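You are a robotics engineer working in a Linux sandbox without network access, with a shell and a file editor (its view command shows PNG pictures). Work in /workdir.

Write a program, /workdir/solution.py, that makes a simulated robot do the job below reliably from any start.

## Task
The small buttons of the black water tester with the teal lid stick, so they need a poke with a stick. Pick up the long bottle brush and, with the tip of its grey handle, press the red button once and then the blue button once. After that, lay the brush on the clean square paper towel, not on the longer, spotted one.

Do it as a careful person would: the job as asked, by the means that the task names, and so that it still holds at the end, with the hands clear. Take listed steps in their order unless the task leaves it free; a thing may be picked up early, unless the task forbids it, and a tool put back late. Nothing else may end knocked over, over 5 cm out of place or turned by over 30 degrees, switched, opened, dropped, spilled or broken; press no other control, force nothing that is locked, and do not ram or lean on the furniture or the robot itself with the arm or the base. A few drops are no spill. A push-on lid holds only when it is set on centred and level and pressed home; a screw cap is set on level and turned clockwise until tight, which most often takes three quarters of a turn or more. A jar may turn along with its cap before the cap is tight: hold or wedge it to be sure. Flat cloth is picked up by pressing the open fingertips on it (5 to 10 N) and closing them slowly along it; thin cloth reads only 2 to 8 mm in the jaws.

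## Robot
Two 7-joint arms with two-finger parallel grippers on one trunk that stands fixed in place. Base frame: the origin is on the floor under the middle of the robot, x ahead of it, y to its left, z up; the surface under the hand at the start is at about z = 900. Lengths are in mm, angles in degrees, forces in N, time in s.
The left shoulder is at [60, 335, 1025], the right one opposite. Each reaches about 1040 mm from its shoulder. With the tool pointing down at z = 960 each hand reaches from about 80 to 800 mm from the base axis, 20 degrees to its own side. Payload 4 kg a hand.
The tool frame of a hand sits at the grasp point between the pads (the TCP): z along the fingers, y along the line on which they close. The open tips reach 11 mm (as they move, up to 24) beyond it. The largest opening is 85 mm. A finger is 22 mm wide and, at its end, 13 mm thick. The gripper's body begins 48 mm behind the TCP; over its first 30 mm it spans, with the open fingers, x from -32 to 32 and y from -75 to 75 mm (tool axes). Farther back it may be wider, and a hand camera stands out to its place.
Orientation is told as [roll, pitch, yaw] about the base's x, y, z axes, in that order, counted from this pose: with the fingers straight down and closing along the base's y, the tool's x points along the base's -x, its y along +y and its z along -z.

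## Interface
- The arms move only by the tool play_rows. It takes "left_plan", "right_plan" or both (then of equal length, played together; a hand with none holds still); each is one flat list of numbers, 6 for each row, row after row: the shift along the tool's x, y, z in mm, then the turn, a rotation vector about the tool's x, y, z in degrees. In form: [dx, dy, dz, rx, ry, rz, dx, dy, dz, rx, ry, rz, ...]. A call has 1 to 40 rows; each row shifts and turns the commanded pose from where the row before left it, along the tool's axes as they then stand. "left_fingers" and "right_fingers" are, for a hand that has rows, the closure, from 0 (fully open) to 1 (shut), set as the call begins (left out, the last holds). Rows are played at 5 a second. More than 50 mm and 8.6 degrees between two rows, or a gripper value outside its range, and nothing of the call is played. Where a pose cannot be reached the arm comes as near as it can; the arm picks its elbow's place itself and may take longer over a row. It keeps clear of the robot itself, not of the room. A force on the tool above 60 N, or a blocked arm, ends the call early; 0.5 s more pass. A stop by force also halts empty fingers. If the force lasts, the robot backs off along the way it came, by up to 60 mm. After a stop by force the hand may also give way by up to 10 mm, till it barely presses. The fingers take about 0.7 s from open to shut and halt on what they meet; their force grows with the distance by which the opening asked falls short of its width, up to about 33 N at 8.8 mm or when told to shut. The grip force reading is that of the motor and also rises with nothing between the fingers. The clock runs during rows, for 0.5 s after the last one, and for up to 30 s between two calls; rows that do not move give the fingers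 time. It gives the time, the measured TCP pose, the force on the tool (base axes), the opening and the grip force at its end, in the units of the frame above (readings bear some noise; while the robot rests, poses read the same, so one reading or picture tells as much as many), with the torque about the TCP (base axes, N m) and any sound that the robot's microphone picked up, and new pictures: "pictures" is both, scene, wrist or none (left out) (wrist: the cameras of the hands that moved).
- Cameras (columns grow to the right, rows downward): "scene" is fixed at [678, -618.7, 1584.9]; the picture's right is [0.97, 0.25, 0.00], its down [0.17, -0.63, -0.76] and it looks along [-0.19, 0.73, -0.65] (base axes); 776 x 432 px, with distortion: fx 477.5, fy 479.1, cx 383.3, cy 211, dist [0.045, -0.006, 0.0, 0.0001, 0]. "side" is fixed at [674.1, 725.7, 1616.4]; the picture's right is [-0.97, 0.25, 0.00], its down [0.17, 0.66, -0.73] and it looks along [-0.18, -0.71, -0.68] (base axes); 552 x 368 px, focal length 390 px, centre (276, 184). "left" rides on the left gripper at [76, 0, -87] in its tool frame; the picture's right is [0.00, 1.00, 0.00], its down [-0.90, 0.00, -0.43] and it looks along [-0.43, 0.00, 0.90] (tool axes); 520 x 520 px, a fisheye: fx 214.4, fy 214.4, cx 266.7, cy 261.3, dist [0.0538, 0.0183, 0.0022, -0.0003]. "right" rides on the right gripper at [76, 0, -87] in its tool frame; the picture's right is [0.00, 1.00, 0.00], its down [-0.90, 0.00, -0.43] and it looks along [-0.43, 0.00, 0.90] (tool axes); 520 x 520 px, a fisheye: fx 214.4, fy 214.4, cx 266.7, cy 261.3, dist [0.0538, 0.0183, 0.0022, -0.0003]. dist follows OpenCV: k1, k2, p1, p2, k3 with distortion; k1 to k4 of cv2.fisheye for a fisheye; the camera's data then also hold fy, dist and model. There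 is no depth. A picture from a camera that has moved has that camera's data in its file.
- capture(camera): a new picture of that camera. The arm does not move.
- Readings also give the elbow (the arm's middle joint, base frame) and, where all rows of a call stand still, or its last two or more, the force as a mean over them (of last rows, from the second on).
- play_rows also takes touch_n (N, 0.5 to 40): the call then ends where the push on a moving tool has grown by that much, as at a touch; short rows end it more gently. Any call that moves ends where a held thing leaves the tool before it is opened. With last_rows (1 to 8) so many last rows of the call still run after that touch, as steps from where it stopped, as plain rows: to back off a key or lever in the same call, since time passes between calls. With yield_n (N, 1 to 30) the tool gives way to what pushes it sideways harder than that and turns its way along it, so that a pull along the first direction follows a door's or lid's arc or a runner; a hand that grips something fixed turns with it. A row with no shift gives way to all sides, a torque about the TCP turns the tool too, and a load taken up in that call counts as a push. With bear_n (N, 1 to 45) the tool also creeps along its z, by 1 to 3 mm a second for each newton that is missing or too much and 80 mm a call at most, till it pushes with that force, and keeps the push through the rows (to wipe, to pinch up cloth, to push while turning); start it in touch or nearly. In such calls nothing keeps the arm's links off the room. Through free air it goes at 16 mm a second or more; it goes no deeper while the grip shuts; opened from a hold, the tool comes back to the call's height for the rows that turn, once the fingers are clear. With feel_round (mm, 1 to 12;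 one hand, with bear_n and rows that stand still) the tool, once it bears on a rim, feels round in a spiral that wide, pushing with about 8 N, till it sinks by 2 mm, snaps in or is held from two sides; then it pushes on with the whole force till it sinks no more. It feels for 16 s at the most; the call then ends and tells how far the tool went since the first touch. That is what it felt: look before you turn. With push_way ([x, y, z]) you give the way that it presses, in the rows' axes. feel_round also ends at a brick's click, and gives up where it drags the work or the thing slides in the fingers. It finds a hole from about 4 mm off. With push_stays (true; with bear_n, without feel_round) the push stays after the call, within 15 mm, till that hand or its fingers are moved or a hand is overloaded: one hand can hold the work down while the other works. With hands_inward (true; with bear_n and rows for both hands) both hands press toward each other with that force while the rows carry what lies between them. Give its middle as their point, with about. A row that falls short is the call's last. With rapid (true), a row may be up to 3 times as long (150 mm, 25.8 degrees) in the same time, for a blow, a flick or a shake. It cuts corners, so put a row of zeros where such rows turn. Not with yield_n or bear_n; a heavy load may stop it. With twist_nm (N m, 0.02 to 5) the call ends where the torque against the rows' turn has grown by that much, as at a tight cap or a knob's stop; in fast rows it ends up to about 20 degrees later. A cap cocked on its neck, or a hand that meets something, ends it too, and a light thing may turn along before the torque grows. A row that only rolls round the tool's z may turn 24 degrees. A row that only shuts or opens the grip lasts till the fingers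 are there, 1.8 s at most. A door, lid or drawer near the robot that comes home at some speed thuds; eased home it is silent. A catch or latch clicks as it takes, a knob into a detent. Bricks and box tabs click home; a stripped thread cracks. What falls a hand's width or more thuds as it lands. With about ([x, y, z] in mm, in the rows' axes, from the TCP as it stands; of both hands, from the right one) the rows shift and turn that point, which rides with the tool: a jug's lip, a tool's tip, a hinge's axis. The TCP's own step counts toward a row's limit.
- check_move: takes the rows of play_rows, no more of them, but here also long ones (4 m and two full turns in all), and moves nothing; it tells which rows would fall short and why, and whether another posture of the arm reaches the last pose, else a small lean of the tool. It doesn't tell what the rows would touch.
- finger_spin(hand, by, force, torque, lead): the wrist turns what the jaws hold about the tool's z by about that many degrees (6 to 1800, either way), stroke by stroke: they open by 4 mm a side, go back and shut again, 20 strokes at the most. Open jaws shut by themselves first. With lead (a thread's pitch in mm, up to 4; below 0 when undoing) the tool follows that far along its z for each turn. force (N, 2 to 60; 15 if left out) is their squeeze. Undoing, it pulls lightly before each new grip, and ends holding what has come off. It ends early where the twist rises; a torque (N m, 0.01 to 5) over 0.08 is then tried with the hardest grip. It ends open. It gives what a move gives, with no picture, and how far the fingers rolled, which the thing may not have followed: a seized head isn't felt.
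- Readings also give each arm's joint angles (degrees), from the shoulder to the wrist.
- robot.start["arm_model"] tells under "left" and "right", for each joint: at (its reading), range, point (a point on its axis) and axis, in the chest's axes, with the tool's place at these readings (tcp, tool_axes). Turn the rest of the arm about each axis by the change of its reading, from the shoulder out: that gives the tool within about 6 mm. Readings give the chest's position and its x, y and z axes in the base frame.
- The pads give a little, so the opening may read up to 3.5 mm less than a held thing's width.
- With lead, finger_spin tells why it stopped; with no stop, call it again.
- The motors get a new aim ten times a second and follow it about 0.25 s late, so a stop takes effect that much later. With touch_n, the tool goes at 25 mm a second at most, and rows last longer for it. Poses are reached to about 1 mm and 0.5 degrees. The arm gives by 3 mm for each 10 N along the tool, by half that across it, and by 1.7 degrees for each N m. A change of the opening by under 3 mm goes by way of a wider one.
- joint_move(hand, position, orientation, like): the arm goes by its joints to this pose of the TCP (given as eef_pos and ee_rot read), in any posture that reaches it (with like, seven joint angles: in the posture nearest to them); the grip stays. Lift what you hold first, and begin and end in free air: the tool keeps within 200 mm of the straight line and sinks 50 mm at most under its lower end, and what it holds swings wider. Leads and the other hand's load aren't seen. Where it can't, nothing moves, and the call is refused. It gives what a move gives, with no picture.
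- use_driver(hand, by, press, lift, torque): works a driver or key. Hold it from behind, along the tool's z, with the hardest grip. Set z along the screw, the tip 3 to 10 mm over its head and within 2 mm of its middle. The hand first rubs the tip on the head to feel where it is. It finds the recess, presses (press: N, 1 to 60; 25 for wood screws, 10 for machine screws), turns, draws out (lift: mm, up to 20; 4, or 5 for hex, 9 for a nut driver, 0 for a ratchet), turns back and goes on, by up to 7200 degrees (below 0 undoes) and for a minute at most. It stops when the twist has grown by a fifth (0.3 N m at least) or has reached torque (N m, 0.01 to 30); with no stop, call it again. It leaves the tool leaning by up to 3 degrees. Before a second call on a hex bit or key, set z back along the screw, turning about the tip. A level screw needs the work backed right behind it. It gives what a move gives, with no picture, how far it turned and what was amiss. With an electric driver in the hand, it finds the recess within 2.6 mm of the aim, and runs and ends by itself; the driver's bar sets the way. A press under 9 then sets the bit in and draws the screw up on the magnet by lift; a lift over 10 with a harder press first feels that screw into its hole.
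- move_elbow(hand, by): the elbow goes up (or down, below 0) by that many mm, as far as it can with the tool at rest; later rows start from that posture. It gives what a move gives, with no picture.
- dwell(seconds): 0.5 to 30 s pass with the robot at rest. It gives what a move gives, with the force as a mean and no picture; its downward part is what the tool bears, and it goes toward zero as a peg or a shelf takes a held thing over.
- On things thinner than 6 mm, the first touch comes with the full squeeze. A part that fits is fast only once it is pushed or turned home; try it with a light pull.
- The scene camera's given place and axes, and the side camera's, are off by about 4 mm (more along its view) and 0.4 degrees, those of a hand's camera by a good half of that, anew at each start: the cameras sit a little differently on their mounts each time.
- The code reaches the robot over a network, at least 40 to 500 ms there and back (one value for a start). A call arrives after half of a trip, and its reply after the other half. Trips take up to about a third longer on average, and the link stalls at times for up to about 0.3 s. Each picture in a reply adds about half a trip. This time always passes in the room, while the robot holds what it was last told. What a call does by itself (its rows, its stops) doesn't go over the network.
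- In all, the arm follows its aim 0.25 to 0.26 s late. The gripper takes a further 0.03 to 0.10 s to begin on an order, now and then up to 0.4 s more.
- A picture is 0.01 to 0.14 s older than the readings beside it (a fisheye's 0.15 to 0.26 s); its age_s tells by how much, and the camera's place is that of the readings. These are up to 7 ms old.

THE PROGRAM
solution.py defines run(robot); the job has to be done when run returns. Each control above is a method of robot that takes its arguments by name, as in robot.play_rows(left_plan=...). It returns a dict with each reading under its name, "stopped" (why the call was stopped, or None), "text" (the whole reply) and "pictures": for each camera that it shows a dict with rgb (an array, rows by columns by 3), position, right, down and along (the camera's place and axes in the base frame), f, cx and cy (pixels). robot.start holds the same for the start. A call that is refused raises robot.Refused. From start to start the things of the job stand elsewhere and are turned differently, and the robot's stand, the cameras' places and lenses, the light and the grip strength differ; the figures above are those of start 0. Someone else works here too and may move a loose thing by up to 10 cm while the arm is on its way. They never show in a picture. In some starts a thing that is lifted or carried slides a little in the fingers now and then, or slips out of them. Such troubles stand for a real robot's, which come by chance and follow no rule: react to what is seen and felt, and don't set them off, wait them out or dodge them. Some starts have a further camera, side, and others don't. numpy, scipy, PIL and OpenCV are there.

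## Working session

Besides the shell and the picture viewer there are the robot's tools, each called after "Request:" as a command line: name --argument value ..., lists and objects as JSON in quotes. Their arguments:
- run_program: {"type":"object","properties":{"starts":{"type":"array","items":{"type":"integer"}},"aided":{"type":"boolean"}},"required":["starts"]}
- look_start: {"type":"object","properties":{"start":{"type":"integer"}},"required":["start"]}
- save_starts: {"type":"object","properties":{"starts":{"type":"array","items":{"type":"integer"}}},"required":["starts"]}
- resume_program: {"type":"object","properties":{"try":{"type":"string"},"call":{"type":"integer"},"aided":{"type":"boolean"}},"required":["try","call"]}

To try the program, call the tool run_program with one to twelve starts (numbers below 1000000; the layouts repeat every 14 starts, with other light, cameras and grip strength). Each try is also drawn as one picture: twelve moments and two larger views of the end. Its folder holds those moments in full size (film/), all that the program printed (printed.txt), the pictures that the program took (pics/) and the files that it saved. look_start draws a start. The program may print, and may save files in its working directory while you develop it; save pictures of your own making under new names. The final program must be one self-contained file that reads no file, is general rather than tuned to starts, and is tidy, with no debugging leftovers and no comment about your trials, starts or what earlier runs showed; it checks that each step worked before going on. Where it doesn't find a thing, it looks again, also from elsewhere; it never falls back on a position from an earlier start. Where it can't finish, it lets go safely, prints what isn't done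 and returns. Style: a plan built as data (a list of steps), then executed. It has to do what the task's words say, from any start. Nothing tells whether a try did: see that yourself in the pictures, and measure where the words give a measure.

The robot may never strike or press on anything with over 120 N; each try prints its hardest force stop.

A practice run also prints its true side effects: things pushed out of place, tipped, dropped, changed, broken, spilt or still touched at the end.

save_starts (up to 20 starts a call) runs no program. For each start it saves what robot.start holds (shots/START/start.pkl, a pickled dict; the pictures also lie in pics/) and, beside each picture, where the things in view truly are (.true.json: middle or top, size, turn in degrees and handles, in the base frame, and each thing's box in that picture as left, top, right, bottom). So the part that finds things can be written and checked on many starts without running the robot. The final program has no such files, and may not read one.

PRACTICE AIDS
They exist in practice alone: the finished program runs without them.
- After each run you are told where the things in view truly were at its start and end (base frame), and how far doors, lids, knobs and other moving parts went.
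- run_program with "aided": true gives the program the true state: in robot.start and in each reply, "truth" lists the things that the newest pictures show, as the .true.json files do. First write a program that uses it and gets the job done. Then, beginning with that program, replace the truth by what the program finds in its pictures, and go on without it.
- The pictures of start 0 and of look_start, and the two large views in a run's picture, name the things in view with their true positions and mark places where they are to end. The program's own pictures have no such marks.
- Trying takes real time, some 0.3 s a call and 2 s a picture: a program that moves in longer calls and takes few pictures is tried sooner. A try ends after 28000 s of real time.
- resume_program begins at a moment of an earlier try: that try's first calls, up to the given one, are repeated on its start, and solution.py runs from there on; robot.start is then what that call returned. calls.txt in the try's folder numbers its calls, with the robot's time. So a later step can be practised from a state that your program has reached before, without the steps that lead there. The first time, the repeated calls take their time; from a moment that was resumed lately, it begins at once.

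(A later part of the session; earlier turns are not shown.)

View /workdir/z.png

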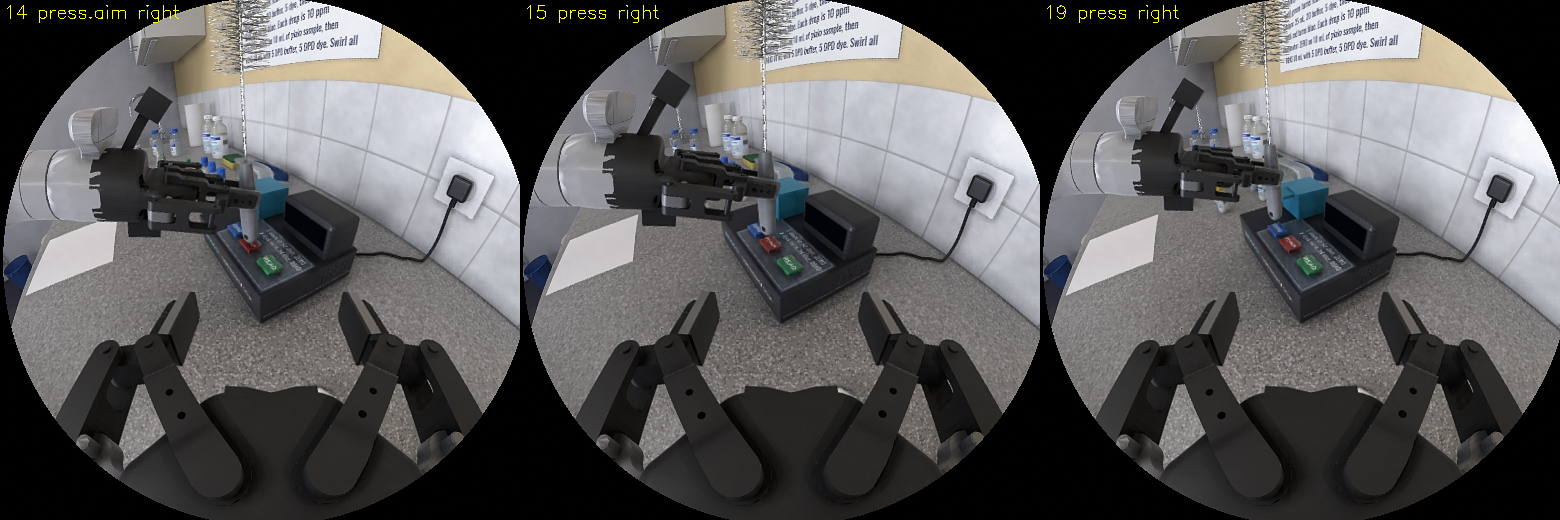

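```bash
cd /workdir; for f in runs/02[01]_*/dev.txt; do echo "== $f"; grep -B4 -A2 " press play_ l n=3 .*click" $f | grep -E "fit_held|press play|display" | cut -c1-150 | head -6; done
```

```text
== runs/020_start0/dev.txt
    #15 fit_held score 0.95 tip [824.3 105.  996.9] hd -11 shift [-5.1  0.9 22.7] 16.2 ERR [ 0.1  0.4 -1.3] 0.7 (1.9s)
    #16 fit_held score 0.86 tip [829.3 105.  972.9] hd -33 shift [-0.6  0.1  0. ] 0.5 ERR [-1.3  0.7 -2.1] 0.4 (2.9s)
    #16 display_text lit 0 (0.0s)
[85.8] press play_ l n=3 p=[ 817  106 1037] F=[0.6, 0.3, 3.0] w=24.3 q=[  -1   44  -35   91  136   32 -123] click 
[87.1] press play_ l n=3 p=[ 815  107 1064] F=[0.1, 0.1, -0.5] w=24.3 q=[  -1   42  -35   90  132   30 -120]  
    #17 display_text lit 735 (0.1s)
== runs/020_start1/dev.txt
    #18 fit_held score 0.94 tip [ 827.5  104.1 1001.4] hd 22 shift [-0.8  0.1  1.5] 0.2 ERR [-0.5 -0.6 -1.6] 1.0 (1.7s)
    #19 fit_held score 0.90 tip [828.  105.7 974.3] hd -87 shift [-0.5  0.1  0.5] 0.0 ERR [-1.6 -0.5 -1.7] 1.3 (1.1s)
    #19 display_text lit 0 (0.0s)
[105.3] press play_ l n=3 p=[ 817  108 1033] F=[-0.9, 1.3, 4.5] w=24.4 q=[ 43  44  38  93  18 -21 -42] click 
[106.5] press play_ l n=3 p=[ 816  105 1059] F=[-0.3, 0.4, -0.8] w=24.4 q=[ 43  41  37  91  20 -16 -42]  
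    #20 display_text lit 381 (0.1s)
== runs/021_start10/dev.txt
    #14 fit_held score 0.88 tip [781.9  53.2 951.8] hd 170 shift [  3.9  -0.7 -22.4] 12.5 ERR [  3.8  -1.1 -22.2] 12.3 (2.3s)
    #14 display_text lit 0 (0.0s)
[70.8] press play_ l n=3 p=[ 766   55 1031] F=[-0.3, 0.2, 4.5] w=24.4 q=[  28   37    1   98  144   27 -154] click 
[72.0] press play_ l n=3 p=[ 766   54 1055] F=[-0.2, 0.0, -1.1] w=24.4 q=[  31   34    4   96  138   22 -148]  
    #15 display_text lit 662 (0.1s)
    #19 fit_held score 0.86 tip [789.9  93.3 957. ] hd 169 shift [ 10.1  -2.  -17.8] 17.0 ERR [ 11.2  -3.  -18. ] 17.4 (1.6s)
== runs/021_start11/dev.txt
    #15 fit_held score 0.84 tip [841.6  53.4 956.3] hd 170 shift [ 11.1  -2.  -17.3] 16.3 ERR [ 10.1  -2.3 -17.7] 15.9 (3.0s)
    #15 display_text lit 0 (0.0s)
[78.7] press play_ l n=3 p=[ 817   58 1037] F=[-1.2, -0.5, 5.3] w=24.2 q=[ 54  50  52  90  28 -19 -62] click 
[79.9] press play_ l n=3 p=[ 817   57 1059] F=[0.0, -0.2, -0.2] w=24.2 q=[ 52  46  47  87  32 -14 -62]  
    #16 display_text lit 878 (0.1s)
    #18 fit_held score 0.82 tip [840.1  97.4 958. ] hd 170 shift [  6.5  -1.2 -15.2] 13.2 ERR [  6.6  -2.8 -16.1] 13.1 (3.0s)
== runs/021_start12/dev.txt
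    #13 fit_held score 0.85 tip [883.   54.  955.7] hd 171 shift [  3.6  -0.6 -18.2] 13.5 ERR [  4.4  -2.2 -19.3] 14.1 (4.9s)
    #13 display_text lit 0 (0.0s)
[69.0] press play_ l n=3 p=[ 866   56 1032] F=[-0.5, 0.3, 5.2] w=24.0 q=[ 57  69  72  85  18 -31 -77] click 
[70.3] press play_ l n=3 p=[ 868   54 1058] F=[-0.5, -0.1, -0.6] w=24.0 q=[ 56  65  71  83  22 -29 -79]  
    #14 display_text lit 634 (0.1s)
    #19 fit_held score 0.85 tip [887.6  96.  961.6] hd 170 shift [  7.5  -1.3 -12.1] 16.7 ERR [  6.5  -2.1 -13.4] 17.0 (1.9s)
== runs/021_start13/dev.txt
    #12 fit_held score 0.94 tip [829.4 104.1 994.6] hd 24 shift [ 0.2 -0.  -4. ] 0.2 ERR [ 0.3 -1.2 -1.5] 1.5 (3.9s)
    #13 fit_held score 0.90 tip [828.4 105.2 974.2] hd -1 shift [-1.1  0.2 -1.5] 0.5 ERR [-0.7 -1.  -2.9] 1.5 (3.0s)
    #13 display_text lit 0 (0.0s)
[70.4] press play_ l n=3 p=[ 815  107 1036] F=[-0.7, 0.4, 2.8] w=24.2 q=[ 39  42  31  93  10 -20 -30] click 
[71.6] press play_ l n=3 p=[ 816  105 1063] F=[-0.3, -0.1, -1.0] w=24.2 q=[ 39  39  31  91  11 -16 -29]  
    #14 display_text lit 491 (0.1s)
== runs/021_start2/dev.txt
    #19 fit_held score 0.87 tip [882.6  53.4 950.6] hd 167 shift [  3.8  -0.9 -23.3] 11.5 ERR [  3.6  -2.  -24.4] 11.3 (1.7s)
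    #19 display_text lit 0 (0.0s)
[92.7] press play_ l n=3 p=[ 867   58 1034] F=[0.9, -0.1, 3.9] w=24.4 q=[  11   48  -21   77  130   24 -123] click 
[93.9] press play_ l n=3 p=[ 867   56 1058] F=[-0.2, -1.2, -1.1] w=24.4 q=[  14   46  -16   75  119   20 -115]  
    #20 display_text lit 873 (0.1s)
    #22 fit_held score 0.83 tip [894.1  94.6 954.5] hd 169 shift [ 12.   -2.4 -19.4] 15.0 ERR [ 11.5  -2.7 -20.5] 14.5 (1.8s)
== runs/021_start3/dev.txt
    #14 fit_held score 0.89 tip [828.2  56.8 971.7] hd -23 shift [-1.1  0.2 -2. ] 0.5 ERR [-1.9 -0.4 -0.3] 1.3 (2.0s)
    #15 fit_held score 0.88 tip [830.5  55.6 976.2] hd 162 shift [ 1.1 -0.2  1.5] 0.5 ERR [-1.1 -1.6  1.2] 1.5 (2.8s)
    #15 display_text lit 0 (0.0s)
[88.8] press play_ l n=3 p=[ 818   58 1036] F=[-0.2, -0.5, 7.1] w=23.5 q=[ 54  51  52  91  17 -23 -54] click 
[90.3] press play_ l n=3 p=[ 818   58 1057] F=[-1.3, -0.2, -0.8] w=23.5 q=[ 52  47  48  89  22 -18 -53]  
    #16 display_text lit 405 (0.1s)
== runs/021_start4/dev.txt
    #21 fit_held score 0.86 tip [783.1 152.4 971.4] hd 171 shift [ 5.3 -0.9 -2.8] 9.0 ERR [ 7.   1.8 -2.7] 9.6 (3.5s)
    #21 display_text lit 0 (0.0s)
[117.4] press play_ l n=3 p=[ 764  156 1032] F=[-0.7, 0.0, 5.6] w=24.0 q=[ 40  41  34 111   2 -46 -23] click 
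[118.7] press play_ l n=3 p=[ 764  156 1054] F=[-0.6, -0.1, -0.1] w=23.4 q=[ 40  38  34 110   3 -41 -22]  
    #22 display_text lit 830 (0.1s)
    #28 fit_held score 0.86 tip [784.6 195.  973.8] hd 169 shift [ 7.3 -1.3  0.5] 9.8 ERR [ 6.9  1.6 -0.2] 9.8 (2.1s)
== runs/021_start5/dev.txt
    #14 fit_held score 0.84 tip [787.8 150.  957.5] hd 170 shift [  9.9  -1.7 -17.2] 16.5 ERR [  9.7  -3.2 -16.5] 16.7 (2.0s)
    #14 display_text lit 0 (0.0s)
[67.0] press play_ l n=3 p=[ 766  154 1035] F=[-0.8, -0.3, 5.9] w=24.5 q=[ 46  39  45 107  20 -31 -42] click 
[68.3] press play_ l n=3 p=[ 764  155 1058] F=[1.0, -0.1, -1.0] w=24.5 q=[ 45  35  43 105  24 -26 -43]  
    #15 display_text lit 981 (0.1s)
    #19 fit_held score 0.85 tip [785.  193.1 959. ] hd 170 shift [  7.4  -1.3 -15.1] 16.5 ERR [  6.9  -1.6 -16. ] 16.4 (4.3s)
== runs/021_start6/dev.txt
    #12 fit_held score 0.93 tip [ 830.9  105.2 1003. ] hd 134 shift [ 1.1 -0.2  4.5] 0.5 ERR [-0.2  0.9 -2. ] 0.4 (2.6s)
    #13 fit_held score 0.93 tip [828.6 105.1 973.3] hd -46 shift [-0.8  0.1 -0.5] 0.2 ERR [-0.1  0.3 -1.7] 0.5 (1.8s)
    #13 display_text lit 0 (0.0s)
[63.0] press play_ l n=3 p=[ 816  108 1033] F=[-1.2, -0.2, 3.3] w=24.4 q=[ 52  49  55  93  36 -25 -69] click 
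[64.3] press play_ l n=3 p=[ 818  108 1060] F=[0.1, 0.1, -0.4] w=24.4 q=[ 50  45  52  91  42 -21 -71]  
    #14 display_text lit 554 (0.1s)
== runs/021_start7/dev.txt
    #14 fit_held score 0.89 tip [829.5  53.5 953.2] hd 168 shift [  2.1  -0.5 -20.8] 10.5 ERR [ -0.1  -1.7 -21.8] 10.2 (4.0s)
    #14 display_text lit 0 (0.0s)
[75.5] press play_ l n=3 p=[ 818   56 1037] F=[-1.3, 0.1, 6.2] w=23.6 q=[ 54  51  52  91  16 -23 -52] click 
[76.7] press play_ l n=3 p=[ 815   57 1060] F=[-0.6, -0.3, -0.6] w=23.6 q=[ 53  47  49  90  20 -18 -52]  
    #15 display_text lit 0 (0.1s)
    #18 fit_held score 0.87 tip [837.8  96.2 954.9] hd 169 shift [  9.   -1.7 -18.4] 14.8 ERR [  8.7  -2.9 -18.1] 14.7 (1.6s)
== runs/021_start8/dev.txt
    #14 fit_held score 0.84 tip [887.5 100.8 955. ] hd 170 shift [ 10.6  -1.8 -17.5] 16.3 ERR [  8.4  -1.  -19. ] 15.9 (1.4s)
    #14 display_text lit 0 (0.0s)
[61.9] press play_ l n=3 p=[ 866  104 1034] F=[-1.1, 0.3, 3.9] w=24.3 q=[ 39  48  37  82  30 -15 -54] click 
[63.2] press play_ l n=3 p=[ 866  107 1059] F=[0.0, -0.5, -1.2] w=24.3 q=[ 35  44  31  80  35 -11 -55]  
    #15 display_text lit 657 (0.1s)
    #18 fit_held score 0.85 tip [879.7 146.7 950.9] hd 171 shift [  1.6  -0.2 -22.1] 11.8 ERR [  3.1  -1.  -22.1] 12.5 (2.2s)
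== runs/021_start9/dev.txt
    #13 fit_held score 0.85 tip [791.8 102.5 954.6] hd 169 shift [ 14.2  -2.7 -19.8] 19.5 ERR [ 12.2  -2.8 -21.4] 19.2 (2.7s)
    #13 display_text lit 0 (0.0s)
[68.0] press play_ l n=3 p=[ 766  107 1032] F=[-0.7, 1.4, 5.8] w=24.6 q=[  -4   43  -40  102  145   43 -132] click 
[69.3] press play_ l n=3 p=[ 766  108 1055] F=[-0.8, 0.4, -1.0] w=24.6 q=[  -3   39  -38  100  138   37 -128]  
    #14 display_text lit 694 (0.1s)
    #17 fit_held score 0.85 tip [785.4 146.8 962.8] hd 169 shift [  6.4  -1.2 -10.4] 16.3 ERR [  6.3  -1.9 -10.2] 16.3 (3.4s)
```

```bash
cd /workdir; cat e9.py | head -80; cat e13.py; ls runs; cat runs/021_start7/calls.txt | sed -n 20,40p | cut -c1-300
```

```text
def run(robot):
    x=X(robot); y=x.R0[:,1]; f=np.cross(y,[0,0,1])
    for name,rv in (('pitch+14',y*14),('pitch-14',-y*14),('side14',f*14)):
        x.lean(rv); print(name,np.round(x.b.hp('left'),0),''.join(x.trial(x.stroke(18)) for k in range(30)))
    x.lean([0,0,0])
    print('offcentre',''.join(x.trial(x.stroke(),(-6,8,10)) for k in range(30)))
    print('slow',''.join(x.trial(x.rows([0,0,-11],28)+[0.]*12+x.rows([0,0,17],1)+[0.]*12,(0,0,4)) for k in range(30)))
def run(robot):
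    x=X(robot,-40)
    for f in (lambda:x.rows([0,0,-20],4),lambda:x.swing(20,4),lambda:x.swing(20,4,550)):
        x.to(30); q=np.array(x.b.last['left_joint angles']); x.play(f()+[0.]*12); print((np.array(x.b.last['left_joint angles'])-q).round(1))
    x.scan({'slow':(4,lambda:(x.rows([0,0,-11],5)+[0.]*6,{})),
            'slow-rot':(4,lambda:(x.swing(11,5)+[0.]*6,{})),
            'slow-rot550':(4,lambda:(x.swing(11,5,550)+[0.]*6,{}))},36)
002_start6
003_start0
003_start1
003_start2
003_start3
003_start4
003_start5
004_start10
004_start11
004_start12
004_start13
004_start3
004_start4
004_start5
004_start7
004_start8
004_start9
005_start13
006_start13
007_start13
008_start13
009_start13
010_start13
011_start13
012_start13
013_start4
014_start4
015_start4
016_start4
017_start4
018_start13
019_start13
020_start0
020_start1
021_start10
021_start11
021_start12
021_start13
021_start2
021_start3
021_start4
021_start5
021_start6
021_start7
021_start8
021_start9
20 50.0 s play_rows
21 52.4 s play_rows
22 55.3 s play_rows
23 59.3 s play_rows
24 59.3 s capture
25 61.7 s play_rows
26 61.8 s capture
27 66.0 s play_rows
28 66.0 s capture
29 70.1 s play_rows
30 70.2 s capture
31 75.5 s play_rows
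32 76.7 s play_rows
33 76.7 s capture
34 78.1 s play_rows
35 78.2 s capture
36 80.1 s play_rows
37 80.2 s capture
38 85.0 s play_rows
39 85.1 s capture
40 88.0 s play_rows
```

```bash
cd /workdir; cat e9h.py; for r in runs/00[5-9]* runs/01*; do echo "=== $r"; tail -12 $r/printed.txt | cut -c1-220; done
```

```text
def project(p,P):
    d=np.asarray(P,float)-p['position']; x,y,z=d@np.asarray(p['right']),d@np.asarray(p['down']),d@np.asarray(p['along']); k=p['dist']
    r=np.hypot(x,y)+1e-9; t=np.arctan2(r,z); t2=t*t; s=t*(1+t2*(k[0]+t2*(k[1]+t2*(k[2]+t2*k[3]))))/r
    return np.stack([p['cx']+p['f']*x*s,p['cy']+p.get('fy',p['f'])*y*s],-1).astype(np.float32)
class X:
    def __init__(s,robot,H):
        s.r=robot; b=s.b=Bot(robot); b.rep=lambda *a:None; b.last=robot.dwell(seconds=.5); b.head={'left':-40,'right':50}
        s.T=things(robot.capture(camera='right')); s.B=np.array(s.T['power button']['handles'][0]); s.H=H
        b.go('left',b.pose('left')[0]+[0,0,30]); b.go('right',s.B+[-70,-160,70],58,75); s.lit(); s.to(40); s.lit(); s.to(30); s.s=s.lit(); print(b.last['left_joint angles'])
    def lit(s):
        r=s.r.capture(camera='right'); p=r['pictures']['right']; s.T=things(r)
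        Y,Z=np.meshgrid(np.arange(10,-60,-1.),np.arange(5,27,1.)); uv=project(p,s.B+np.stack([Y*0+78,Y,Z],-1))
        t=s.T['bottle brush']; h=np.array(t['handles'][0]); u=np.array(t['centre'])-h; u/=np.linalg.norm(u); q,R=s.b.pose('left'); s.tip=R.T@(h-52*u-q); s.ax=R.T@u
        return int((cv2.remap(p['rgb'],uv[...,0],uv[...,1],1)[...,1]>130).sum()>60)
    def to(s,h):
        pit=90+np.degrees(np.arctan2(s.ax[2],s.ax[0])); s.R=frame(s.H,pit)
        s.play([float(v) for v in np.ravel(s.b.rows('left',s.B+[0,0,h]-s.R@s.tip,s.H,pit,25,6))]+[0.]*12)
    def rows(s,v,n): return [float(x) for x in list(s.R.T@np.array(v,float)/n)+[0,0,0]]*n
    def play(s,r,**kw): s.b.last=s.r.play_rows(left_plan=r,**kw)
    def n(s): return (s.b.last.get('heard') or '').count('click')
    def cycle(s,h,mode):
        s.to(h); c0=s.n(); down,kw=mode()
        s.play(down,**kw); c1=s.n(); F=s.b.last['left_force'][2]
        s.play(s.rows([0,0,20],2)); c2=s.n(); v=s.lit(); ok=v!=s.s; s.s=v
        return (('.' if ok else 'D') if (c0,c1,c2)==(0,1,0) else f"[{c0}{c1}{c2}{'t' if ok else 'n'}]"),F
    def scan(s,modes,n):
        res={k:[] for k in modes}
        try:
            for i in range(n):
                for k,(h,mode) in modes.items(): res[k].append(s.cycle(h,mode))
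        finally:
            for k,r in res.items(): print(k,''.join(a for a,_ in r),np.percentile([f for _,f in r],[0,50,100]))
            print(s.b.last['left_joint angles'],s.b.hp('left'))
    def swing(s,d,n,radius=None):
        p,R=s.b.pose('left'); tip=p+R@s.tip; v=tip-[60,335,1025]; v[2]=0; L=np.linalg.norm(v); ax=np.cross([0,0,1],v)/L
        w=ax*d/n/(radius or L); shift=np.array([0,0,-d/n])+np.cross(w,p-tip)
        return [float(x) for x in np.r_[R.T@shift,np.degrees(R.T@w)]]*n
=== runs/005_start13
off 84.5 z 1047.4 F [0.1, 0.1, -0.6] btn -0.0 heard None lit 244 
touch 88.0 z 1037.5 F [-1.0, 0.4, 1.8] btn 2.6 heard click lit 0 stopped in row 13 (left hand): the force on the tool changed by as much as was asked; the commanded pose now lies on the row's line, as far along as the to
nts allow a turn about the tool's z of: [50.0, -360.0]
chest position: [-0.2, -0.0, 1024.7]
chest axes: [[1.0, 0.0, 0.0], [0.0, 1.0, 0.0], [0.0, 0.0, 1.0]]
heard: click
stopped in row 13 (left hand): the force on the tool changed by as much as was asked; the commanded pose now lies on the row's line, as far along as the tool got
off 89.4 z 1051.5 F [-0.1, 0.0, -0.3] btn -0.0 heard None lit 0 
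touch 93.1 z 1037.7 F [-0.7, -1.0, 1.5] btn 2.5 heard click lit 209 stopped in row 15 (left hand): the force on the tool changed by as much as was asked; the commanded pose now lies on the row's line, as far along as the
off 94.5 z 1052.5 F [0.1, -1.3, -1.5] btn -0.0 heard None lit 234 
touch 98.3 z 1037.5 F [0.6, -0.1, 2.4] btn 2.6 heard click lit 0 stopped in row 15 (left hand): the force on the tool changed by as much as was asked; the commanded pose now lies on the row's line, as far along as the to
off 99.7 z 1052.3 F [-0.9, -0.5, -0.8] btn -0.0 heard None lit 0 
=== runs/006_start13
6 6.0 [(4.6, 'click', 1, 3.0)] after (1, -0.0) None 1049.0
7 8.0 [(5.6, 'click', 0, 3.0)] after (1, -0.0) None 1048.4
8 7.0 [(2.8, 'click', 0, 3.0), (4.7, None, 0, 3.0)] after (0, -0.0) None 1049.5
9 10.0 [(8.2, 'click', 1, 3.0)] after (1, -0.0) None 1049.0
10 7.5 [(0.9, None, 0, 1.4), (2.8, 'click', 0, 3.0), (5.5, None, 0, 3.0)] after (0, -0.0) None 1049.4
11 6.0 [(4.0, 'click', 1, 3.0)] after (1, -0.0) None 1049.3
12 6.0 [(4.3, 'click', 0, 3.0)] after (0, -0.0) None 1048.9
13 8.0 [(4.8, 'click', 1, 3.0)] after (1, -0.0) None 1049.5
14 4.0 [(3.9, 'click', 0, 3.0)] after (0, -0.0) None 1048.8
15 10.0 [(7.5, 'click', 1, 3.0)] after (1, -0.0) None 1049.3
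16 4.5 [(0.5, 'click', 0, 1.8), (3.6, None, 0, 3.0)] after (0, -0.0) None 1049.4
17 6.0 [(3.8, 'click', 1, 3.0)] after (1, -0.0) None 1048.9
=== runs/007_start13
14 ['X', 'blue>N'] red> dark click
15 ['dark', 'X', 'blue>N'] red> dark click
16 ['R', 'blue>N'] red> dark click
17 ['R', 'blue>N'] red> dark click
18 ['R', 'blue>Y'] red> dark click
19 ['R', 'blue>Y'] red> dark click
20 ['dark', 'R', 'blue>N'] red> dark click
21 ['R', 'blue>N'] red> dark click
22 ['R', 'blue>N'] red> N None
23 ['blue>N'] red> N None
24 ['blue>N'] red> N None
25 ['blue>N'] red> Y None
=== runs/008_start13
1 .....D...D.........D.D....DD.D........D.D..D...... [1.5 2.6 4.6]
2 ......D...D.......D..............D...D.D..D....D.. [1.2  3.15 4.7 ]
4 D........D..D..D.........................D........ [1.3 2.8 4.3]
=== runs/009_start13
three in one click, click, click R
bN>- -RbN>- RbN>- RbN>- RbN>- RbN>- RbN>- RbN>- RbN>- RbN>- RbN>- RbN>- RbN>R bN>- RbN>- -RbN>- -RbN>R bN>R bN>R bN>- RbN>R bN>- -RbN>- RbN>- RbN>R bN>R bN>- -RbN>R bN>- -RbN>R bN>- -RbN>- --RbN>- RbN>- RbN>- -RbN>- 
0.1 -0.0 -0.0 -0.0 -0.0 -0.0 -0.0 0.2 -0.0 -0.0 -0.0 -0.0 0.7 0.0 0.5 -0.0 0.6 -0.0 -0.0 0.5 -0.0 -0.0 0.3 -0.0 -0.0 -0.0 -0.0 -0.0 0.5 -0.0
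=== runs/010_start13
pitch+14 [-40.  83.] ....D.....DD..................
pitch-14 [-40.  55.] D....................D.......D
side14 [-40.  69.] D.D..D.....D....DD..DD....D.D.
offcentre ...D...D..D....D.D....DD.DD...
slow DD.......D....D.D.....D.D.....
=== runs/011_start13
32 [1.1, 1.1, 1.1, 1.1, 1.1, 1.1] 1039.2 1039.2 0 0 
33 [1.1, 1.1, 1.1, 1.1, 1.1, 1.1] 1039.2 1039.2 0 0 
34 [1.1, 1.1, 1.1, 1.1, 1.1, 1.1] 1039.2 1039.2 0 0 
35 [1.1, 1.1, 1.1, 1.1, 1.1, 1.1] 1039.2 1039.2 0 0 
36 [0.1, 0.1, 0.1, 0.1, 0.1, 0.1] 1040.5 1040.5 0 0 
37 [0.1, 0.1, 0.1, 0.1, 0.1, 0.1] 1040.5 1040.5 0 0 
38 [0.1, 0.1, 0.1, 0.1, 0.1, 0.1] 1040.5 1040.5 0 0 
39 [-0.0, -0.0, -0.0, -0.0, -0.0, -0.0] 1041.2 1041.2 0 0 
40 [-0.0, -0.0, -0.0, -0.0, -0.0, -0.0] 1041.2 1041.2 0 0 
41 [-0.0, -0.0, -0.0, -0.0, -0.0, -0.0] 1042.1 1042.2 0 0 
42 [-0.0, -0.0, -0.0, -0.0, -0.0, -0.0] 1042.1 1042.2 0 0 
43 [-0.0, -0.0, -0.0, -0.0, -0.0, -0.0] 1042.1 1042.2 0 0 
=== runs/012_start13
1 .............2n2n....D....DD
3 ..............DDDD..D.DDDD
6 ..............D.D.........
14 ..........................
30 ..........................
=== runs/013_start4
5 ..DD........3....3.. [1.6  2.75 3.9 ]
7 .......D......2..3.. [1.9  3.75 6.5 ]
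9 ..2.3............... [4.4  6.55 7.6 ]
11 ...2...23........... [5.   7.85 9.1 ]
[4, 3, 3, 3, 4, 3, 3, 4, 3, 3, 3, 3, 4, 3, 4, 4, 4, 4, 4, 3]
=== runs/014_start4
  File "solution.py", line 82, in cycle
    s.play(s.rows(s.red()+[0,0,h]-s.tip(),1)+[0.]*12); p0=s.b.pose('left')[0]; c0=s.n()
    ~~~~~~^^^^^^^^^^^^^^^^^^^^^^^^^^^^^^^^^^^^^^^^^^^
  File "solution.py", line 67, in play
    def play(s,r,**kw): s.b.last=s.r.play_rows(left_plan=r,**kw)
                                 ~~~~~~~~~~~~~^^^^^^^^^^^^^^^^^^
    return self._answer()
           ~~~~~~~~~~~~^^
Refused: row 1 steps farther than a row can; nothing moved
=== runs/015_start4
  File "solution.py", line 83, in cycle
    s.play(down,**kw); c1=s.n(); F=s.b.last['left_force'][2]
    ~~~~~~^^^^^^^^^^^
  File "solution.py", line 67, in play
    def play(s,r,**kw): s.b.last=s.r.play_rows(left_plan=r,**kw)
                                 ~~~~~~~~~~~~~^^^^^^^^^^^^^^^^^^
    return self._answer()
           ~~~~~~~~~~~~^^
Refused: row 1 steps farther than a row can; nothing moved
=== runs/016_start4
  File "solution.py", line 76, in to
    s.play([float(v) for v in np.ravel(s.b.rows('left',s.B+[0,0,h]-s.R@s.tip,s.H,pit,25,6))]+[0.]*12)
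    ~~~~~~^^^^^^^^^^^^^^^^^^^^^^^^^^^^^^^^^^^^^^^^^^^^^^^^^^^^^^^^^^^^^^^^^^^^^^^^^^^^^^^^^^^^^^^^^^^
  File "solution.py", line 78, in play
    def play(s,r,**kw): s.b.last=s.r.play_rows(left_plan=r,**kw)
                                 ~~~~~~~~~~~~~^^^^^^^^^^^^^^^^^^
    return self._answer()
           ~~~~~~~~~~~~^^
Refused: row 1 steps farther than a row can; nothing moved
=== runs/017_start4
[-22.5, 47.8, -68.3, 97.5, -57.2, -44.6, 85.0]
slow ...................D.................... [3.5 4.7 6.5]
mid .......D................................ [4.7  6.15 8.2 ]
fast ....................................[020n]... [6.1  7.45 9.1 ]
[-21.6, 64.8, -65.3, 110.3, -7.9, -70.6, 58.3] (np.float64(-10.10005147771746), np.float64(88.700007917327))
=== runs/018_start13
[36.0, 37.0, 26.5, 86.6, -153.3, 5.9, 137.4]
slow ..................D........D..........D. [2.6 3.9 5.9]
mid ........................................ [3.9  5.35 7.5 ]
[53.2, 51.3, 56.1, 97.7, -165.5, 33.4, 128.4] (np.float64(-9.92690562982108), np.float64(77.30226456554382))
=== runs/019_start13
[-5.0, 40.9, -16.3, 77.6, -75.7, 24.1, 99.8]
[-1.4  1.7 -2.7  1.4 -3.7 -2.   5.9]
[ 0.3  1.6  0.1 -0.1  0.3 -0.4  0. ]
[ 1.1  1.4  1.6 -0.9  2.   0.6 -3. ]
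slow .........................D.....D.D.. [2.9 3.7 5.4]
slow-rot ....D..DD....D......D........D...... [1.5 3.8 5.6]
slow-rot550 D..............D........D...D.D..... [2.4 3.9 5.8]
[-16.0, 47.1, -36.8, 79.4, -71.2, 13.8, 106.5] (np.float64(-39.90878578752701), np.float64(66.5038612648891))
```

```bash
cd /workdir; for r in 008_start13 009_start13 011_start13 012_start13 013_start4 017_start4; do echo "=== $r"; awk '/^def run/{p=1} p' runs/$r/solution.py | cut -c1-260 | head -24; done; head -30 runs/011_start13/printed.txt | cut -c1-120
```

```text
=== 008_start13
def run(robot):
    b=Bot(robot); b.rep=lambda *a:None
    def lit():
        r=robot.capture(camera='right'); a=r['pictures']['right']['rgb'][195:255,303:356,1]; b.T=things(r)
        return int((a>150).sum()>40)
    b.last=robot.dwell(seconds=.5)
    p,R=b.pose('left')
    def rows(v,n): return [float(x) for x in list(R.T@np.array(v)/n)+[0,0,0]]*n
    def play(r,**kw): b.last=robot.play_rows(left_plan=r,**kw)
    s=lit(); res={}
    for k in range(150):
        n=(1,2,4)[k%3]
        t=b.T['bottle brush']; h=np.array(t['handles'][0]); u=np.array(t['centre'])-h; tip=h-52*u/np.linalg.norm(u)
        play(rows(np.array([830,105,979])-tip,1)+[0.]*12)
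        play(rows([0,0,-16],n)+[0.]*18); F=b.last['left_force'][2]; h=b.last.get('heard')
        play(rows([0,0,16],1)+[0.]*6); s2=lit()
        res.setdefault(n,[]).append(('.' if s2!=s else 'D' if h else 'm',F)); s=s2
    for n,r in res.items(): print(n,''.join(x for x,_ in r),np.percentile([f for _,f in r],[0,50,100]))
=== 009_start13
def run(robot):
    b=Bot(robot); b.rep=lambda *a:None; ref={}
    def shows():
        r=robot.capture(camera='right'); a=r['pictures']['right']['rgb'][195:255,303:356].astype(np.float32); b.T=things(r)
        a=cv2.GaussianBlur(a[...,1],(0,0),1)
        if (a>150).sum()<40: return '-'
        sc={k:np.corrcoef(a.ravel(),v.ravel())[0,1] for k,v in ref.items()}
        if len(ref)==2 or (sc and max(sc.values())>.97): return max(sc,key=sc.get)
        k='RN'[len(ref)]; ref[k]=a; return k
    b.last=robot.dwell(seconds=.5)
    p,R=b.pose('left')
    def rows(v,n): return [float(x) for x in list(R.T@np.array(v)/n)+[0,0,0]]*n
    def play(r,**kw): b.last=robot.play_rows(left_plan=r,**kw)
    def over(y=105):
        t=b.T['bottle brush']; h=np.array(t['handles'][0]); u=np.array(t['centre'])-h; tip=h-52*u/np.linalg.norm(u)
        return rows(np.array([830,y,979])-tip,2)+[0.]*12
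    stroke=rows([0,0,-17],2)+[0.]*18+rows([0,0,17],1)+[0.]*12
    s=shows()
    play(over()+stroke*3); s=shows(); print('three in one',b.last.get('heard'),s)
    out=''
    for k in range(36):
        while s=='-': play(over()+stroke); s=shows(); out+=s
        if s!='N': play(over(148)+stroke); s=shows(); out+='b'+s
        play(over()+stroke); s=shows(); out+='>'+s+('' if b.last.get('heard')=='click' else str(b.last.get('heard')))+' '
=== 011_start13
def run(robot):
    x=X(robot)
    x.play(x.rows(x.red()+[0,0,1]-x.tip(),3)+[0.]*12)
    for k in range(44):
        x.play(x.rows([0,0,-.3 if k%22<12 else .36],1)+[0.]*6); h=x.b.last.get('heard'); v=[];z=[]
        for j in range(6):
            r=robot.dwell(seconds=.5); v.append(things(r)['power button']['now']); z.append(r['left_eef_pos'][2]); h=h or r.get('heard')
        a=x.lit(); robot.dwell(seconds=1); print(k,v,min(z),max(z),a,x.lit(),h or '')
=== 012_start13
def run(robot):
    x=X(robot); res={}
    for k in range(26):
        for h,d in ((1,8),(3,8),(6,10),(14,10),(30,10)):
            st=x.rows([0,0,-h-d],1)+[0.]*12+x.rows([0,0,d+8],1)+[0.]*6
            res[h]=res.get(h,'')+x.trial(st,(0,0,h))
    for h in res: print(h,res[h])
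=== 013_start4
def run(robot):
    x=X(robot); res={};F={};tl=[]
    for k in range(20):
        for h,d in ((14,5),(14,7),(14,9),(14,11)):
            x.play(x.rows(x.red()+[0,0,h]-x.tip(),1)+[0.]*12+x.rows([0,0,-h-d],1)+[0.]*12); c=(x.b.last.get('heard') or '').count('click'); F.setdefault(d,[]).append(x.b.last['left_force'][2])
            x.play(x.rows([0,0,d+h],1)); c+=(x.b.last.get('heard') or '').count('click'); s=x.lit()
            res[d]=res.get(d,'')+(('.' if s!=x.s else 'D') if c==1 else str(c)); x.s=s
        t=x.T['bottle brush']; u=np.array(t['centre'])-t['handles'][0]; tl.append(int(np.degrees(np.arctan2(np.hypot(*u[:2]),u[2]))))
    for d in res: print(d,res[d],np.percentile(F[d],[0,50,100]))
    print(tl)
=== 017_start4
def run(robot):
    x=X(robot,-10)
    x.scan({'slow':(4,lambda:(x.rows([0,0,-11],5)+[0.]*6,{})),
            'mid':(5,lambda:(x.rows([0,0,-14],1)+[0.]*12,{})),
            'fast':(14,lambda:(x.rows([0,0,-24],1)+[0.]*12,{}))},40)
0 [-0.0, -0.0, -0.0, -0.0, -0.0, -0.0] 1043.2 1043.2 0 0 
1 [-0.0, -0.0, -0.0, -0.0, -0.0, -0.0] 1042.5 1042.5 0 0 
2 [-0.0, -0.0, -0.0, -0.0, -0.0, -0.0] 1041.9 1041.9 0 0 
3 [-0.0, -0.0, -0.0, -0.0, -0.0, -0.0] 1041.9 1041.9 0 0 
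4 [-0.0, -0.0, -0.0, -0.0, -0.0, -0.0] 1041.9 1041.9 0 0 
5 [-0.0, -0.0, -0.0, -0.0, -0.0, -0.0] 1041.9 1041.9 0 0 
6 [-0.0, -0.0, -0.0, -0.0, -0.0, -0.0] 1040.8 1040.8 0 0 
7 [-0.0, -0.0, -0.0, -0.0, -0.0, -0.0] 1040.8 1040.8 0 0 
8 [-0.0, -0.0, -0.0, -0.0, -0.0, -0.0] 1040.8 1040.8 0 0 
9 [0.5, 0.5, 0.5, 0.5, 0.5, 0.5] 1039.8 1039.8 0 0 
10 [0.5, 0.5, 0.5, 0.5, 0.5, 0.5] 1039.8 1039.8 0 0 
11 [0.5, 0.5, 0.5, 0.5, 0.5, 0.5] 1039.8 1039.8 0 0 
12 [0.5, 0.5, 0.5, 0.5, 0.5, 0.5] 1039.8 1039.8 0 0 
13 [0.5, 0.5, 0.5, 0.5, 0.5, 0.5] 1039.8 1039.8 0 0 
14 [0.5, 0.5, 0.5, 0.5, 0.5, 0.5] 1039.8 1039.8 0 0 
15 [-0.0, -0.0, -0.0, -0.0, -0.0, -0.0] 1040.4 1040.4 0 0 
16 [-0.0, -0.0, -0.0, -0.0, -0.0, -0.0] 1040.4 1040.4 0 0 
17 [-0.0, -0.0, -0.0, -0.0, -0.0, -0.0] 1040.5 1040.6 0 0 
18 [-0.0, -0.0, -0.0, -0.0, -0.0, -0.0] 1041.6 1041.6 0 0 
19 [-0.0, -0.0, -0.0, -0.0, -0.0, -0.0] 1041.6 1041.6 0 0 
20 [-0.0, -0.0, -0.0, -0.0, -0.0, -0.0] 1041.6 1041.6 0 0 
21 [-0.0, -0.0, -0.0, -0.0, -0.0, -0.0] 1042.2 1042.2 0 0 
22 [-0.0, -0.0, -0.0, -0.0, -0.0, -0.0] 1042.5 1042.5 0 0 
23 [-0.0, -0.0, -0.0, -0.0, -0.0, -0.0] 1042.5 1042.5 0 0 
24 [-0.0, -0.0, -0.0, -0.0, -0.0, -0.0] 1042.5 1042.5 0 0 
25 [-0.0, -0.0, -0.0, -0.0, -0.0, -0.0] 1041.2 1041.3 0 0 
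26 [-0.0, -0.0, -0.0, -0.0, -0.0, -0.0] 1041.2 1041.2 0 0 
27 [0.2, 0.2, 0.2, 0.2, 0.2, 0.2] 1040.0 1040.0 0 0 
28 [0.2, 0.2, 0.2, 0.2, 0.2, 0.2] 1040.0 1040.0 0 0 
29 [0.3, 0.3, 0.3, 0.3, 0.3, 0.3] 1040.2 1040.2 0 0 
```

```bash
cd /workdir; cat runs/006_start13/printed.txt | cut -c1-160; awk '/^def run/{p=1} p' runs/006_start13/solution.py | cut -c1-260;  awk '/^def run/{p=1} p' runs/007_start13/solution.py | cut -c1-260; cat runs/007_start13/printed.txt | head -16; awk '/^def run/{p=1} p' runs/016_start4/solution.py | cut -c1-260; head -8 runs/016_start4/printed.txt;  head -8 runs/015_start4/printed.txt; head -8 runs/014_start4/printed.txt
```

```text
0 6.0 [(4.7, 'click', 0, 3.0)] after (0, -0.0) None 1048.2
1 8.0 [(5.5, 'click', 1, 3.0)] after (1, -0.0) None 1049.6
2 7.0 [(3.0, 'click', 0, 3.0), (5.2, None, 0, 3.0)] after (0, -0.0) None 1049.1
3 10.0 [(6.7, 'click', 1, 3.0)] after (1, -0.0) None 1048.7
4 7.5 [(1.6, 'click', 1, 1.9), (2.4, None, 1, 3.0), (5.1, None, 1, 3.0)] after (1, -0.0) None 1049.8
5 9.0 [(3.1, 'click', 0, 3.0), (5.3, None, 0, 3.0)] after (0, -0.0) None 1049.3
6 6.0 [(4.6, 'click', 1, 3.0)] after (1, -0.0) None 1049.0
7 8.0 [(5.6, 'click', 0, 3.0)] after (1, -0.0) None 1048.4
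8 7.0 [(2.8, 'click', 0, 3.0), (4.7, None, 0, 3.0)] after (0, -0.0) None 1049.5
9 10.0 [(8.2, 'click', 1, 3.0)] after (1, -0.0) None 1049.0
10 7.5 [(0.9, None, 0, 1.4), (2.8, 'click', 0, 3.0), (5.5, None, 0, 3.0)] after (0, -0.0) None 1049.4
11 6.0 [(4.0, 'click', 1, 3.0)] after (1, -0.0) None 1049.3
12 6.0 [(4.3, 'click', 0, 3.0)] after (0, -0.0) None 1048.9
13 8.0 [(4.8, 'click', 1, 3.0)] after (1, -0.0) None 1049.5
14 4.0 [(3.9, 'click', 0, 3.0)] after (0, -0.0) None 1048.8
15 10.0 [(7.5, 'click', 1, 3.0)] after (1, -0.0) None 1049.3
16 4.5 [(0.5, 'click', 0, 1.8), (3.6, None, 0, 3.0)] after (0, -0.0) None 1049.4
17 6.0 [(3.8, 'click', 1, 3.0)] after (1, -0.0) None 1048.9
def run(robot):
    b=Bot(robot); b.rep=lambda *a:None
    def lit():
        r=robot.capture(camera='right'); T=things(r); a=r['pictures']['right']['rgb'][185:262,300:360].astype(int)
        return int(((a[...,1]>150)&(a[...,2]>150)&(a[...,0]<a[...,1]-40)).sum()>40),T['power button']['now']
    b.last=robot.dwell(seconds=.5)
    p,R=b.pose('left')
    def down(mm,n=1,still=0,**kw): b.last=robot.play_rows(left_plan=[float(x) for x in list(R.T@[0,0,-mm/n])+[0,0,0]]*n+[0.]*6*still,**kw)
    down(4,2); z0=b.last['left_eef_pos'][2]; top=z0-1040.4
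    for k in range(18):
        d=top+[6,8,4,10,1.5,6][k%6]; out=[]
        down(d,int(d/2)+1,3,touch_n=25); out.append((b.last['left_force'][2],b.last.get('heard'),*lit()))
        while b.last['left_force'][2]<3.5:
            down(3,2,3,touch_n=25); d+=3; out.append((b.last['left_force'][2],b.last.get('heard'),*lit()))
        down(-d,3,1); print(k,round(d-top,1),out,'after',lit(),b.last.get('heard'),b.last['left_eef_pos'][2])
def run(robot):
    b=Bot(robot); b.rep=lambda *a:None; ref={}
    def shows():
        r=robot.capture(camera='right'); a=r['pictures']['right']['rgb'][195:255,303:356].astype(np.float32)
        a=cv2.GaussianBlur(a[...,1],(0,0),.8)
        if (a>150).sum()<40: return 'dark'
        for k,v in ref.items():
            if np.abs(a-v).mean()<5: return k
        k='RNXYZABC'[len(ref)]; ref[k]=a; return k
    b.last=robot.dwell(seconds=.5)
    p,R=b.pose('left')
    def rows(v,n): return [float(x) for x in list(R.T@np.array(v)/n)+[0,0,0]]*n
    def play(r,**kw): b.last=robot.play_rows(left_plan=r,**kw)
    play(rows([0,0,-2],1)+[0.]*12)
    def press(d=16,n=8):
        play(rows([0,0,-d],n)+[0.]*12+rows([0,0,d],2)+[0.]*6); return b.last.get('heard')
    s='dark'
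    for k in range(26):
        out=[]
        while s=='dark': press(); s=shows(); out.append(s)
        play(rows([0,43,0],2)+[0.]*6); press(); play(rows([0,-43,0],2)+[0.]*12); s=shows(); out.append('blue>'+s)
        h=press(); s=shows(); print(k,out,'red>',s,h)
0 ['R', 'blue>N'] red> dark click
1 ['R', 'blue>N'] red> X click
2 ['blue>N'] red> dark click
3 ['R', 'blue>N'] red> dark click
4 ['X', 'blue>N'] red> dark click
5 ['R', 'blue>Y'] red> dark click
6 ['R', 'blue>N'] red> dark click
7 ['R', 'blue>N'] red> dark click
8 ['R', 'blue>N'] red> dark click
9 ['R', 'blue>N'] red> dark click
10 ['R', 'blue>N'] red> dark click
11 ['R', 'blue>N'] red> dark click
12 ['R', 'blue>N'] red> dark click
13 ['X', 'blue>Y'] red> dark click
14 ['X', 'blue>N'] red> dark click
15 ['dark', 'X', 'blue>N'] red> dark click
def run(robot):
    x=X(robot,-10)
    x.scan({'slow':(4,lambda:(x.rows([0,0,-11],5)+[0.]*6,{})),
            'bear8':(5,lambda:([0.]*6*8,dict(bear_n=8,push_way=[float(v) for v in x.R.T@[0,0,-1]]))),
            'touch':(5,lambda:(x.rows([0,0,-25],5)+x.rows([0,0,10],1),dict(touch_n=4,last_rows=1))),
            'fast':(14,lambda:(x.rows([0,0,-24],1)+[0.]*12,{}))},24)
[-22.6, 47.6, -67.9, 97.5, -57.0, -43.8, 84.3]
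slow ............ [2.7  4.95 8.5 ]
bear8 .D....D..... [4.1  7.05 8.3 ]
touch ...........D [-1.7 -0.6  0.3]
fast ........... [ 6.3  8.  23.6]
[-16.0, 39.2, -51.6, 102.3, -37.7, -40.3, 56.1] (np.float64(-9.94108907268159), np.float64(74.4057862043391))
Traceback (most recent call last):
Traceback (most recent call last):
  File "solution.py", line 94, in run
    x.scan({'slow':(4,x.rows([0,0,-11],5)+[0.]*6,{}),
    ~~~~~~^^^^^^^^^^^^^^^^^^^^^^^^^^^^^^^^^^^^^^^^^^^
Traceback (most recent call last):
  File "solution.py", line 94, in run
    x.scan({'slow':(4,x.rows([0,0,-11],5)+[0.]*6,{}),
    ~~~~~~^^^^^^^^^^^^^^^^^^^^^^^^^^^^^^^^^^^^^^^^^^^
```

```bash
cd /workdir; head -50 runs/019_start13/calls.txt | tr '\n' ';'; echo; ls runs/019_start13; cat runs/004_start13/calls.txt | tr '\n' ';'; echo; cat runs/019_start13/solution.py | head -62
```

```text
1 8.6 s joint_move;2 18.4 s joint_move;3 19.2 s play_rows;4 19.3 s capture;5 19.5 s capture;6 19.7 s capture;7 19.9 s capture;8 22.2 s play_rows;9 22.3 s capture;10 22.5 s check_move;11 28.0 s play_rows;12 28.8 s play_rows;13 28.9 s capture;14 30.5 s play_rows;15 31.3 s play_rows;16 31.4 s capture;17 32.5 s play_rows;18 32.6 s check_move;19 33.6 s play_rows;20 34.4 s play_rows;21 34.6 s capture;22 36.1 s play_rows;23 36.9 s play_rows;24 37.1 s capture;25 40.0 s play_rows;26 40.1 s capture;27 42.4 s play_rows;28 42.5 s capture;29 43.8 s play_rows;30 43.9 s capture;31 46.0 s play_rows;32 46.1 s capture;33 50.5 s play_rows;34 50.6 s capture;35 51.8 s move_elbow;36 55.1 s play_rows;37 59.1 s play_rows;38 59.9 s play_rows;39 60.0 s capture;40 60.2 s capture;41 62.5 s play_rows;42 63.3 s play_rows;43 63.4 s capture;44 63.6 s capture;45 64.1 s play_rows;46 65.2 s dwell;47 65.3 s capture;48 66.2 s play_rows;49 67.4 s play_rows;50 67.5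 s capture;
calls.txt
film
film.png
pics
printed.txt
solution.py
1 8.6 s joint_move;2 18.4 s joint_move;3 19.2 s play_rows;4 19.3 s capture;5 19.5 s capture;6 19.7 s capture;7 19.9 s capture;8 22.2 s play_rows;9 22.3 s capture;10 22.5 s check_move;11 28.0 s play_rows;12 28.8 s play_rows;13 28.9 s capture;14 30.5 s play_rows;15 31.3 s play_rows;16 31.4 s capture;17 32.5 s play_rows;18 32.6 s check_move;19 33.6 s play_rows;20 34.4 s play_rows;21 34.6 s capture;22 36.1 s play_rows;23 36.9 s play_rows;24 37.1 s capture;25 40.0 s play_rows;26 40.1 s capture;27 42.4 s play_rows;28 42.5 s capture;29 43.8 s play_rows;30 43.9 s capture;31 46.0 s play_rows;32 46.1 s capture;33 50.5 s play_rows;34 50.6 s capture;35 51.8 s move_elbow;36 55.1 s play_rows;37 59.1 s play_rows;38 59.9 s play_rows;39 60.0 s capture;40 60.2 s capture;41 62.5 s play_rows;42 63.3 s play_rows;43 63.4 s capture;44 63.6 s capture;45 64.7 s play_rows;46 64.8 s capture;47 68.8 s play_rows;48 68.9 s capture;49 70.2 s play_rows;50 70.3 s capture;51 71.3 s play_rows;52 72.2 s play_rows;53 72.3 s capture;54 72.5 s capture;55 73.6 s play_rows;56 73.7 s capture;57 77.9 s play_rows;58 78.0 s capture;59 79.4 s play_rows;60 79.5 s capture;61 81.0 s play_rows;62 83.8 s play_rows;63 87.5 s play_rows;64 89.1 s play_rows;65 89.2 s capture;66 89.4 s capture;67 89.6 s capture;68 89.8 s capture;69 91.2 s play_rows;70 91.4 s capture;71 91.5 s capture;72 95.9 s play_rows;73 96.0 s capture;74 97.9 s play_rows;75 99.6 s play_rows;76 100.5 s play_rows;77 100.6 s capture;78 100.8 s capture;79 101.1 s capture;
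import numpy as np, cv2, pickle
from scipy.spatial.transform import Rotation as Rot
DOWN=np.diag([-1.,1,-1])
def frame(head,pitch):
    """x toward head, z down; pitch raises x and swings z toward head"""
    return Rot.from_euler('ZY',[head,-pitch],degrees=True).as_matrix()@np.diag([1.,-1,-1])
class Bot:
    def __init__(s,robot):
        s.r=robot; s.last=robot.start; s.n=0; s.log=[]
        s.head={}
        for h in('left','right'):
            p,R=s.pose(h); hd=np.degrees(np.arctan2(R[0,1],-R[1,1]))
            s.head[h]=hd if np.sign(hd)==(-1 if h=='left' else 1) else hd-360*np.sign(hd)
    def pose(s,h):
        return np.array(s.last[h+'_eef_pos'],float),Rot.from_euler('xyz',s.last[h+'_ee_rot'],degrees=True).as_matrix()@DOWN
    def hp(s,h):
        p,R=s.pose(h); hd=np.degrees(np.arctan2(R[0,1],-R[1,1]))
        hd+=360*round((s.head[h]-hd)/360)
        return hd,np.degrees(np.arctan2(R[2,0],-R[2,2]))
    def rows(s,h,pos,head,pitch,mm=40,deg=7.5):
        p,R=s.pose(h); h0,t0=s.hp(h); pos=np.array(pos,float)
        n=max(1,int(np.ceil(max(np.linalg.norm(pos-p)/mm,np.hypot(head-h0,pitch-t0)/deg))))
        out=[];p0=p
        for k in range(1,n+1):
            f=k/n;q=p0+f*(pos-p0);Q=frame(h0+f*(head-h0),t0+f*(pitch-t0))
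            out.append(np.r_[R.T@(q-p),Rot.from_matrix(R.T@Q).as_rotvec(degrees=True)]);p,R=q,Q
        return out
    def go(s,h,pos,head=None,pitch=None,mm=40,deg=7.5,tag='',**kw):
        h0,t0=s.hp(h)
        head=h0 if head is None else head; pitch=t0 if pitch is None else pitch
        rows=s.rows(h,pos,head,pitch,mm,deg)
        if 'fingers' in kw: kw[h+'_fingers']=kw.pop('fingers')
        for k in range(0,len(rows),40):
            s.last=s.r.play_rows(**{h+'_plan':[float(x) for x in np.ravel(rows[k:k+40])]},**kw)
            if s.last['stopped']: break
        s.head[h]=head
        s.rep(h,tag,pos)
        return s.last
    def still(s,h,n=4,tag='',**kw):
        if 'fingers' in kw: kw[h+'_fingers']=kw.pop('fingers')
        s.last=s.r.play_rows(**{h+'_plan':[0.]*6*n},**kw); s.rep(h,tag)
    def rep(s,h,tag,pos=None):
        L=s.last
        ex=[l for l in L['text'].split('\n') if not l.startswith(('left_','right_','chest','clock'))]
        print(f"[{L['clock']}] {tag} {h} p={L[h+'_eef_pos']} want={None if pos is None else np.round(pos,1)} hp={np.round(s.hp(h),1)} F={L[h+'_force']} T={L[h+'_wrist_torque']} w={L[h+'_gripper_width']} gf={L[h+'_gripper_force']} q={L[h+'_joint angles']} stop={L['stopped']} {ex}")
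    def snap(s,tag,cams):
        out={}
        for c in cams:
            r=s.r.capture(camera=c); out[c]=r['pictures'][c]
            tr=r.get('truth')
            s.log.append(dict(tag=tag,cam=c,pic=out[c],truth=tr,read={k:v for k,v in s.last.items() if k not in('pictures','truth')}))
            for t in (tr['things'] if isinstance(tr,dict) else tr or []):
                if t['name'] in('bottle brush','power button','zero button'): print('    ',tag,c,{k:v for k,v in t.items() if k not in('box','axis','moves','shut_open')})
        return out
    def dump(s): pickle.dump(s.log,open('log.pkl','wb'))
def things(rep):
    tr=rep['truth']; tr=tr['things'] if isinstance(tr,dict) else tr
    return {t['name']:t for t in tr}
def wrap(a): return (a+180)%360-180
def project(p,P):
    d=np.asarray(P,float)-p['position']; x,y,z=d@np.asarray(p['right']),d@np.asarray(p['down']),d@np.asarray(p['along']); k=p['dist']
    r=np.hypot(x,y)+1e-9; t=np.arctan2(r,z); t2=t*t; s=t*(1+t2*(k[0]+t2*(k[1]+t2*(k[2]+t2*k[3]))))/r
```

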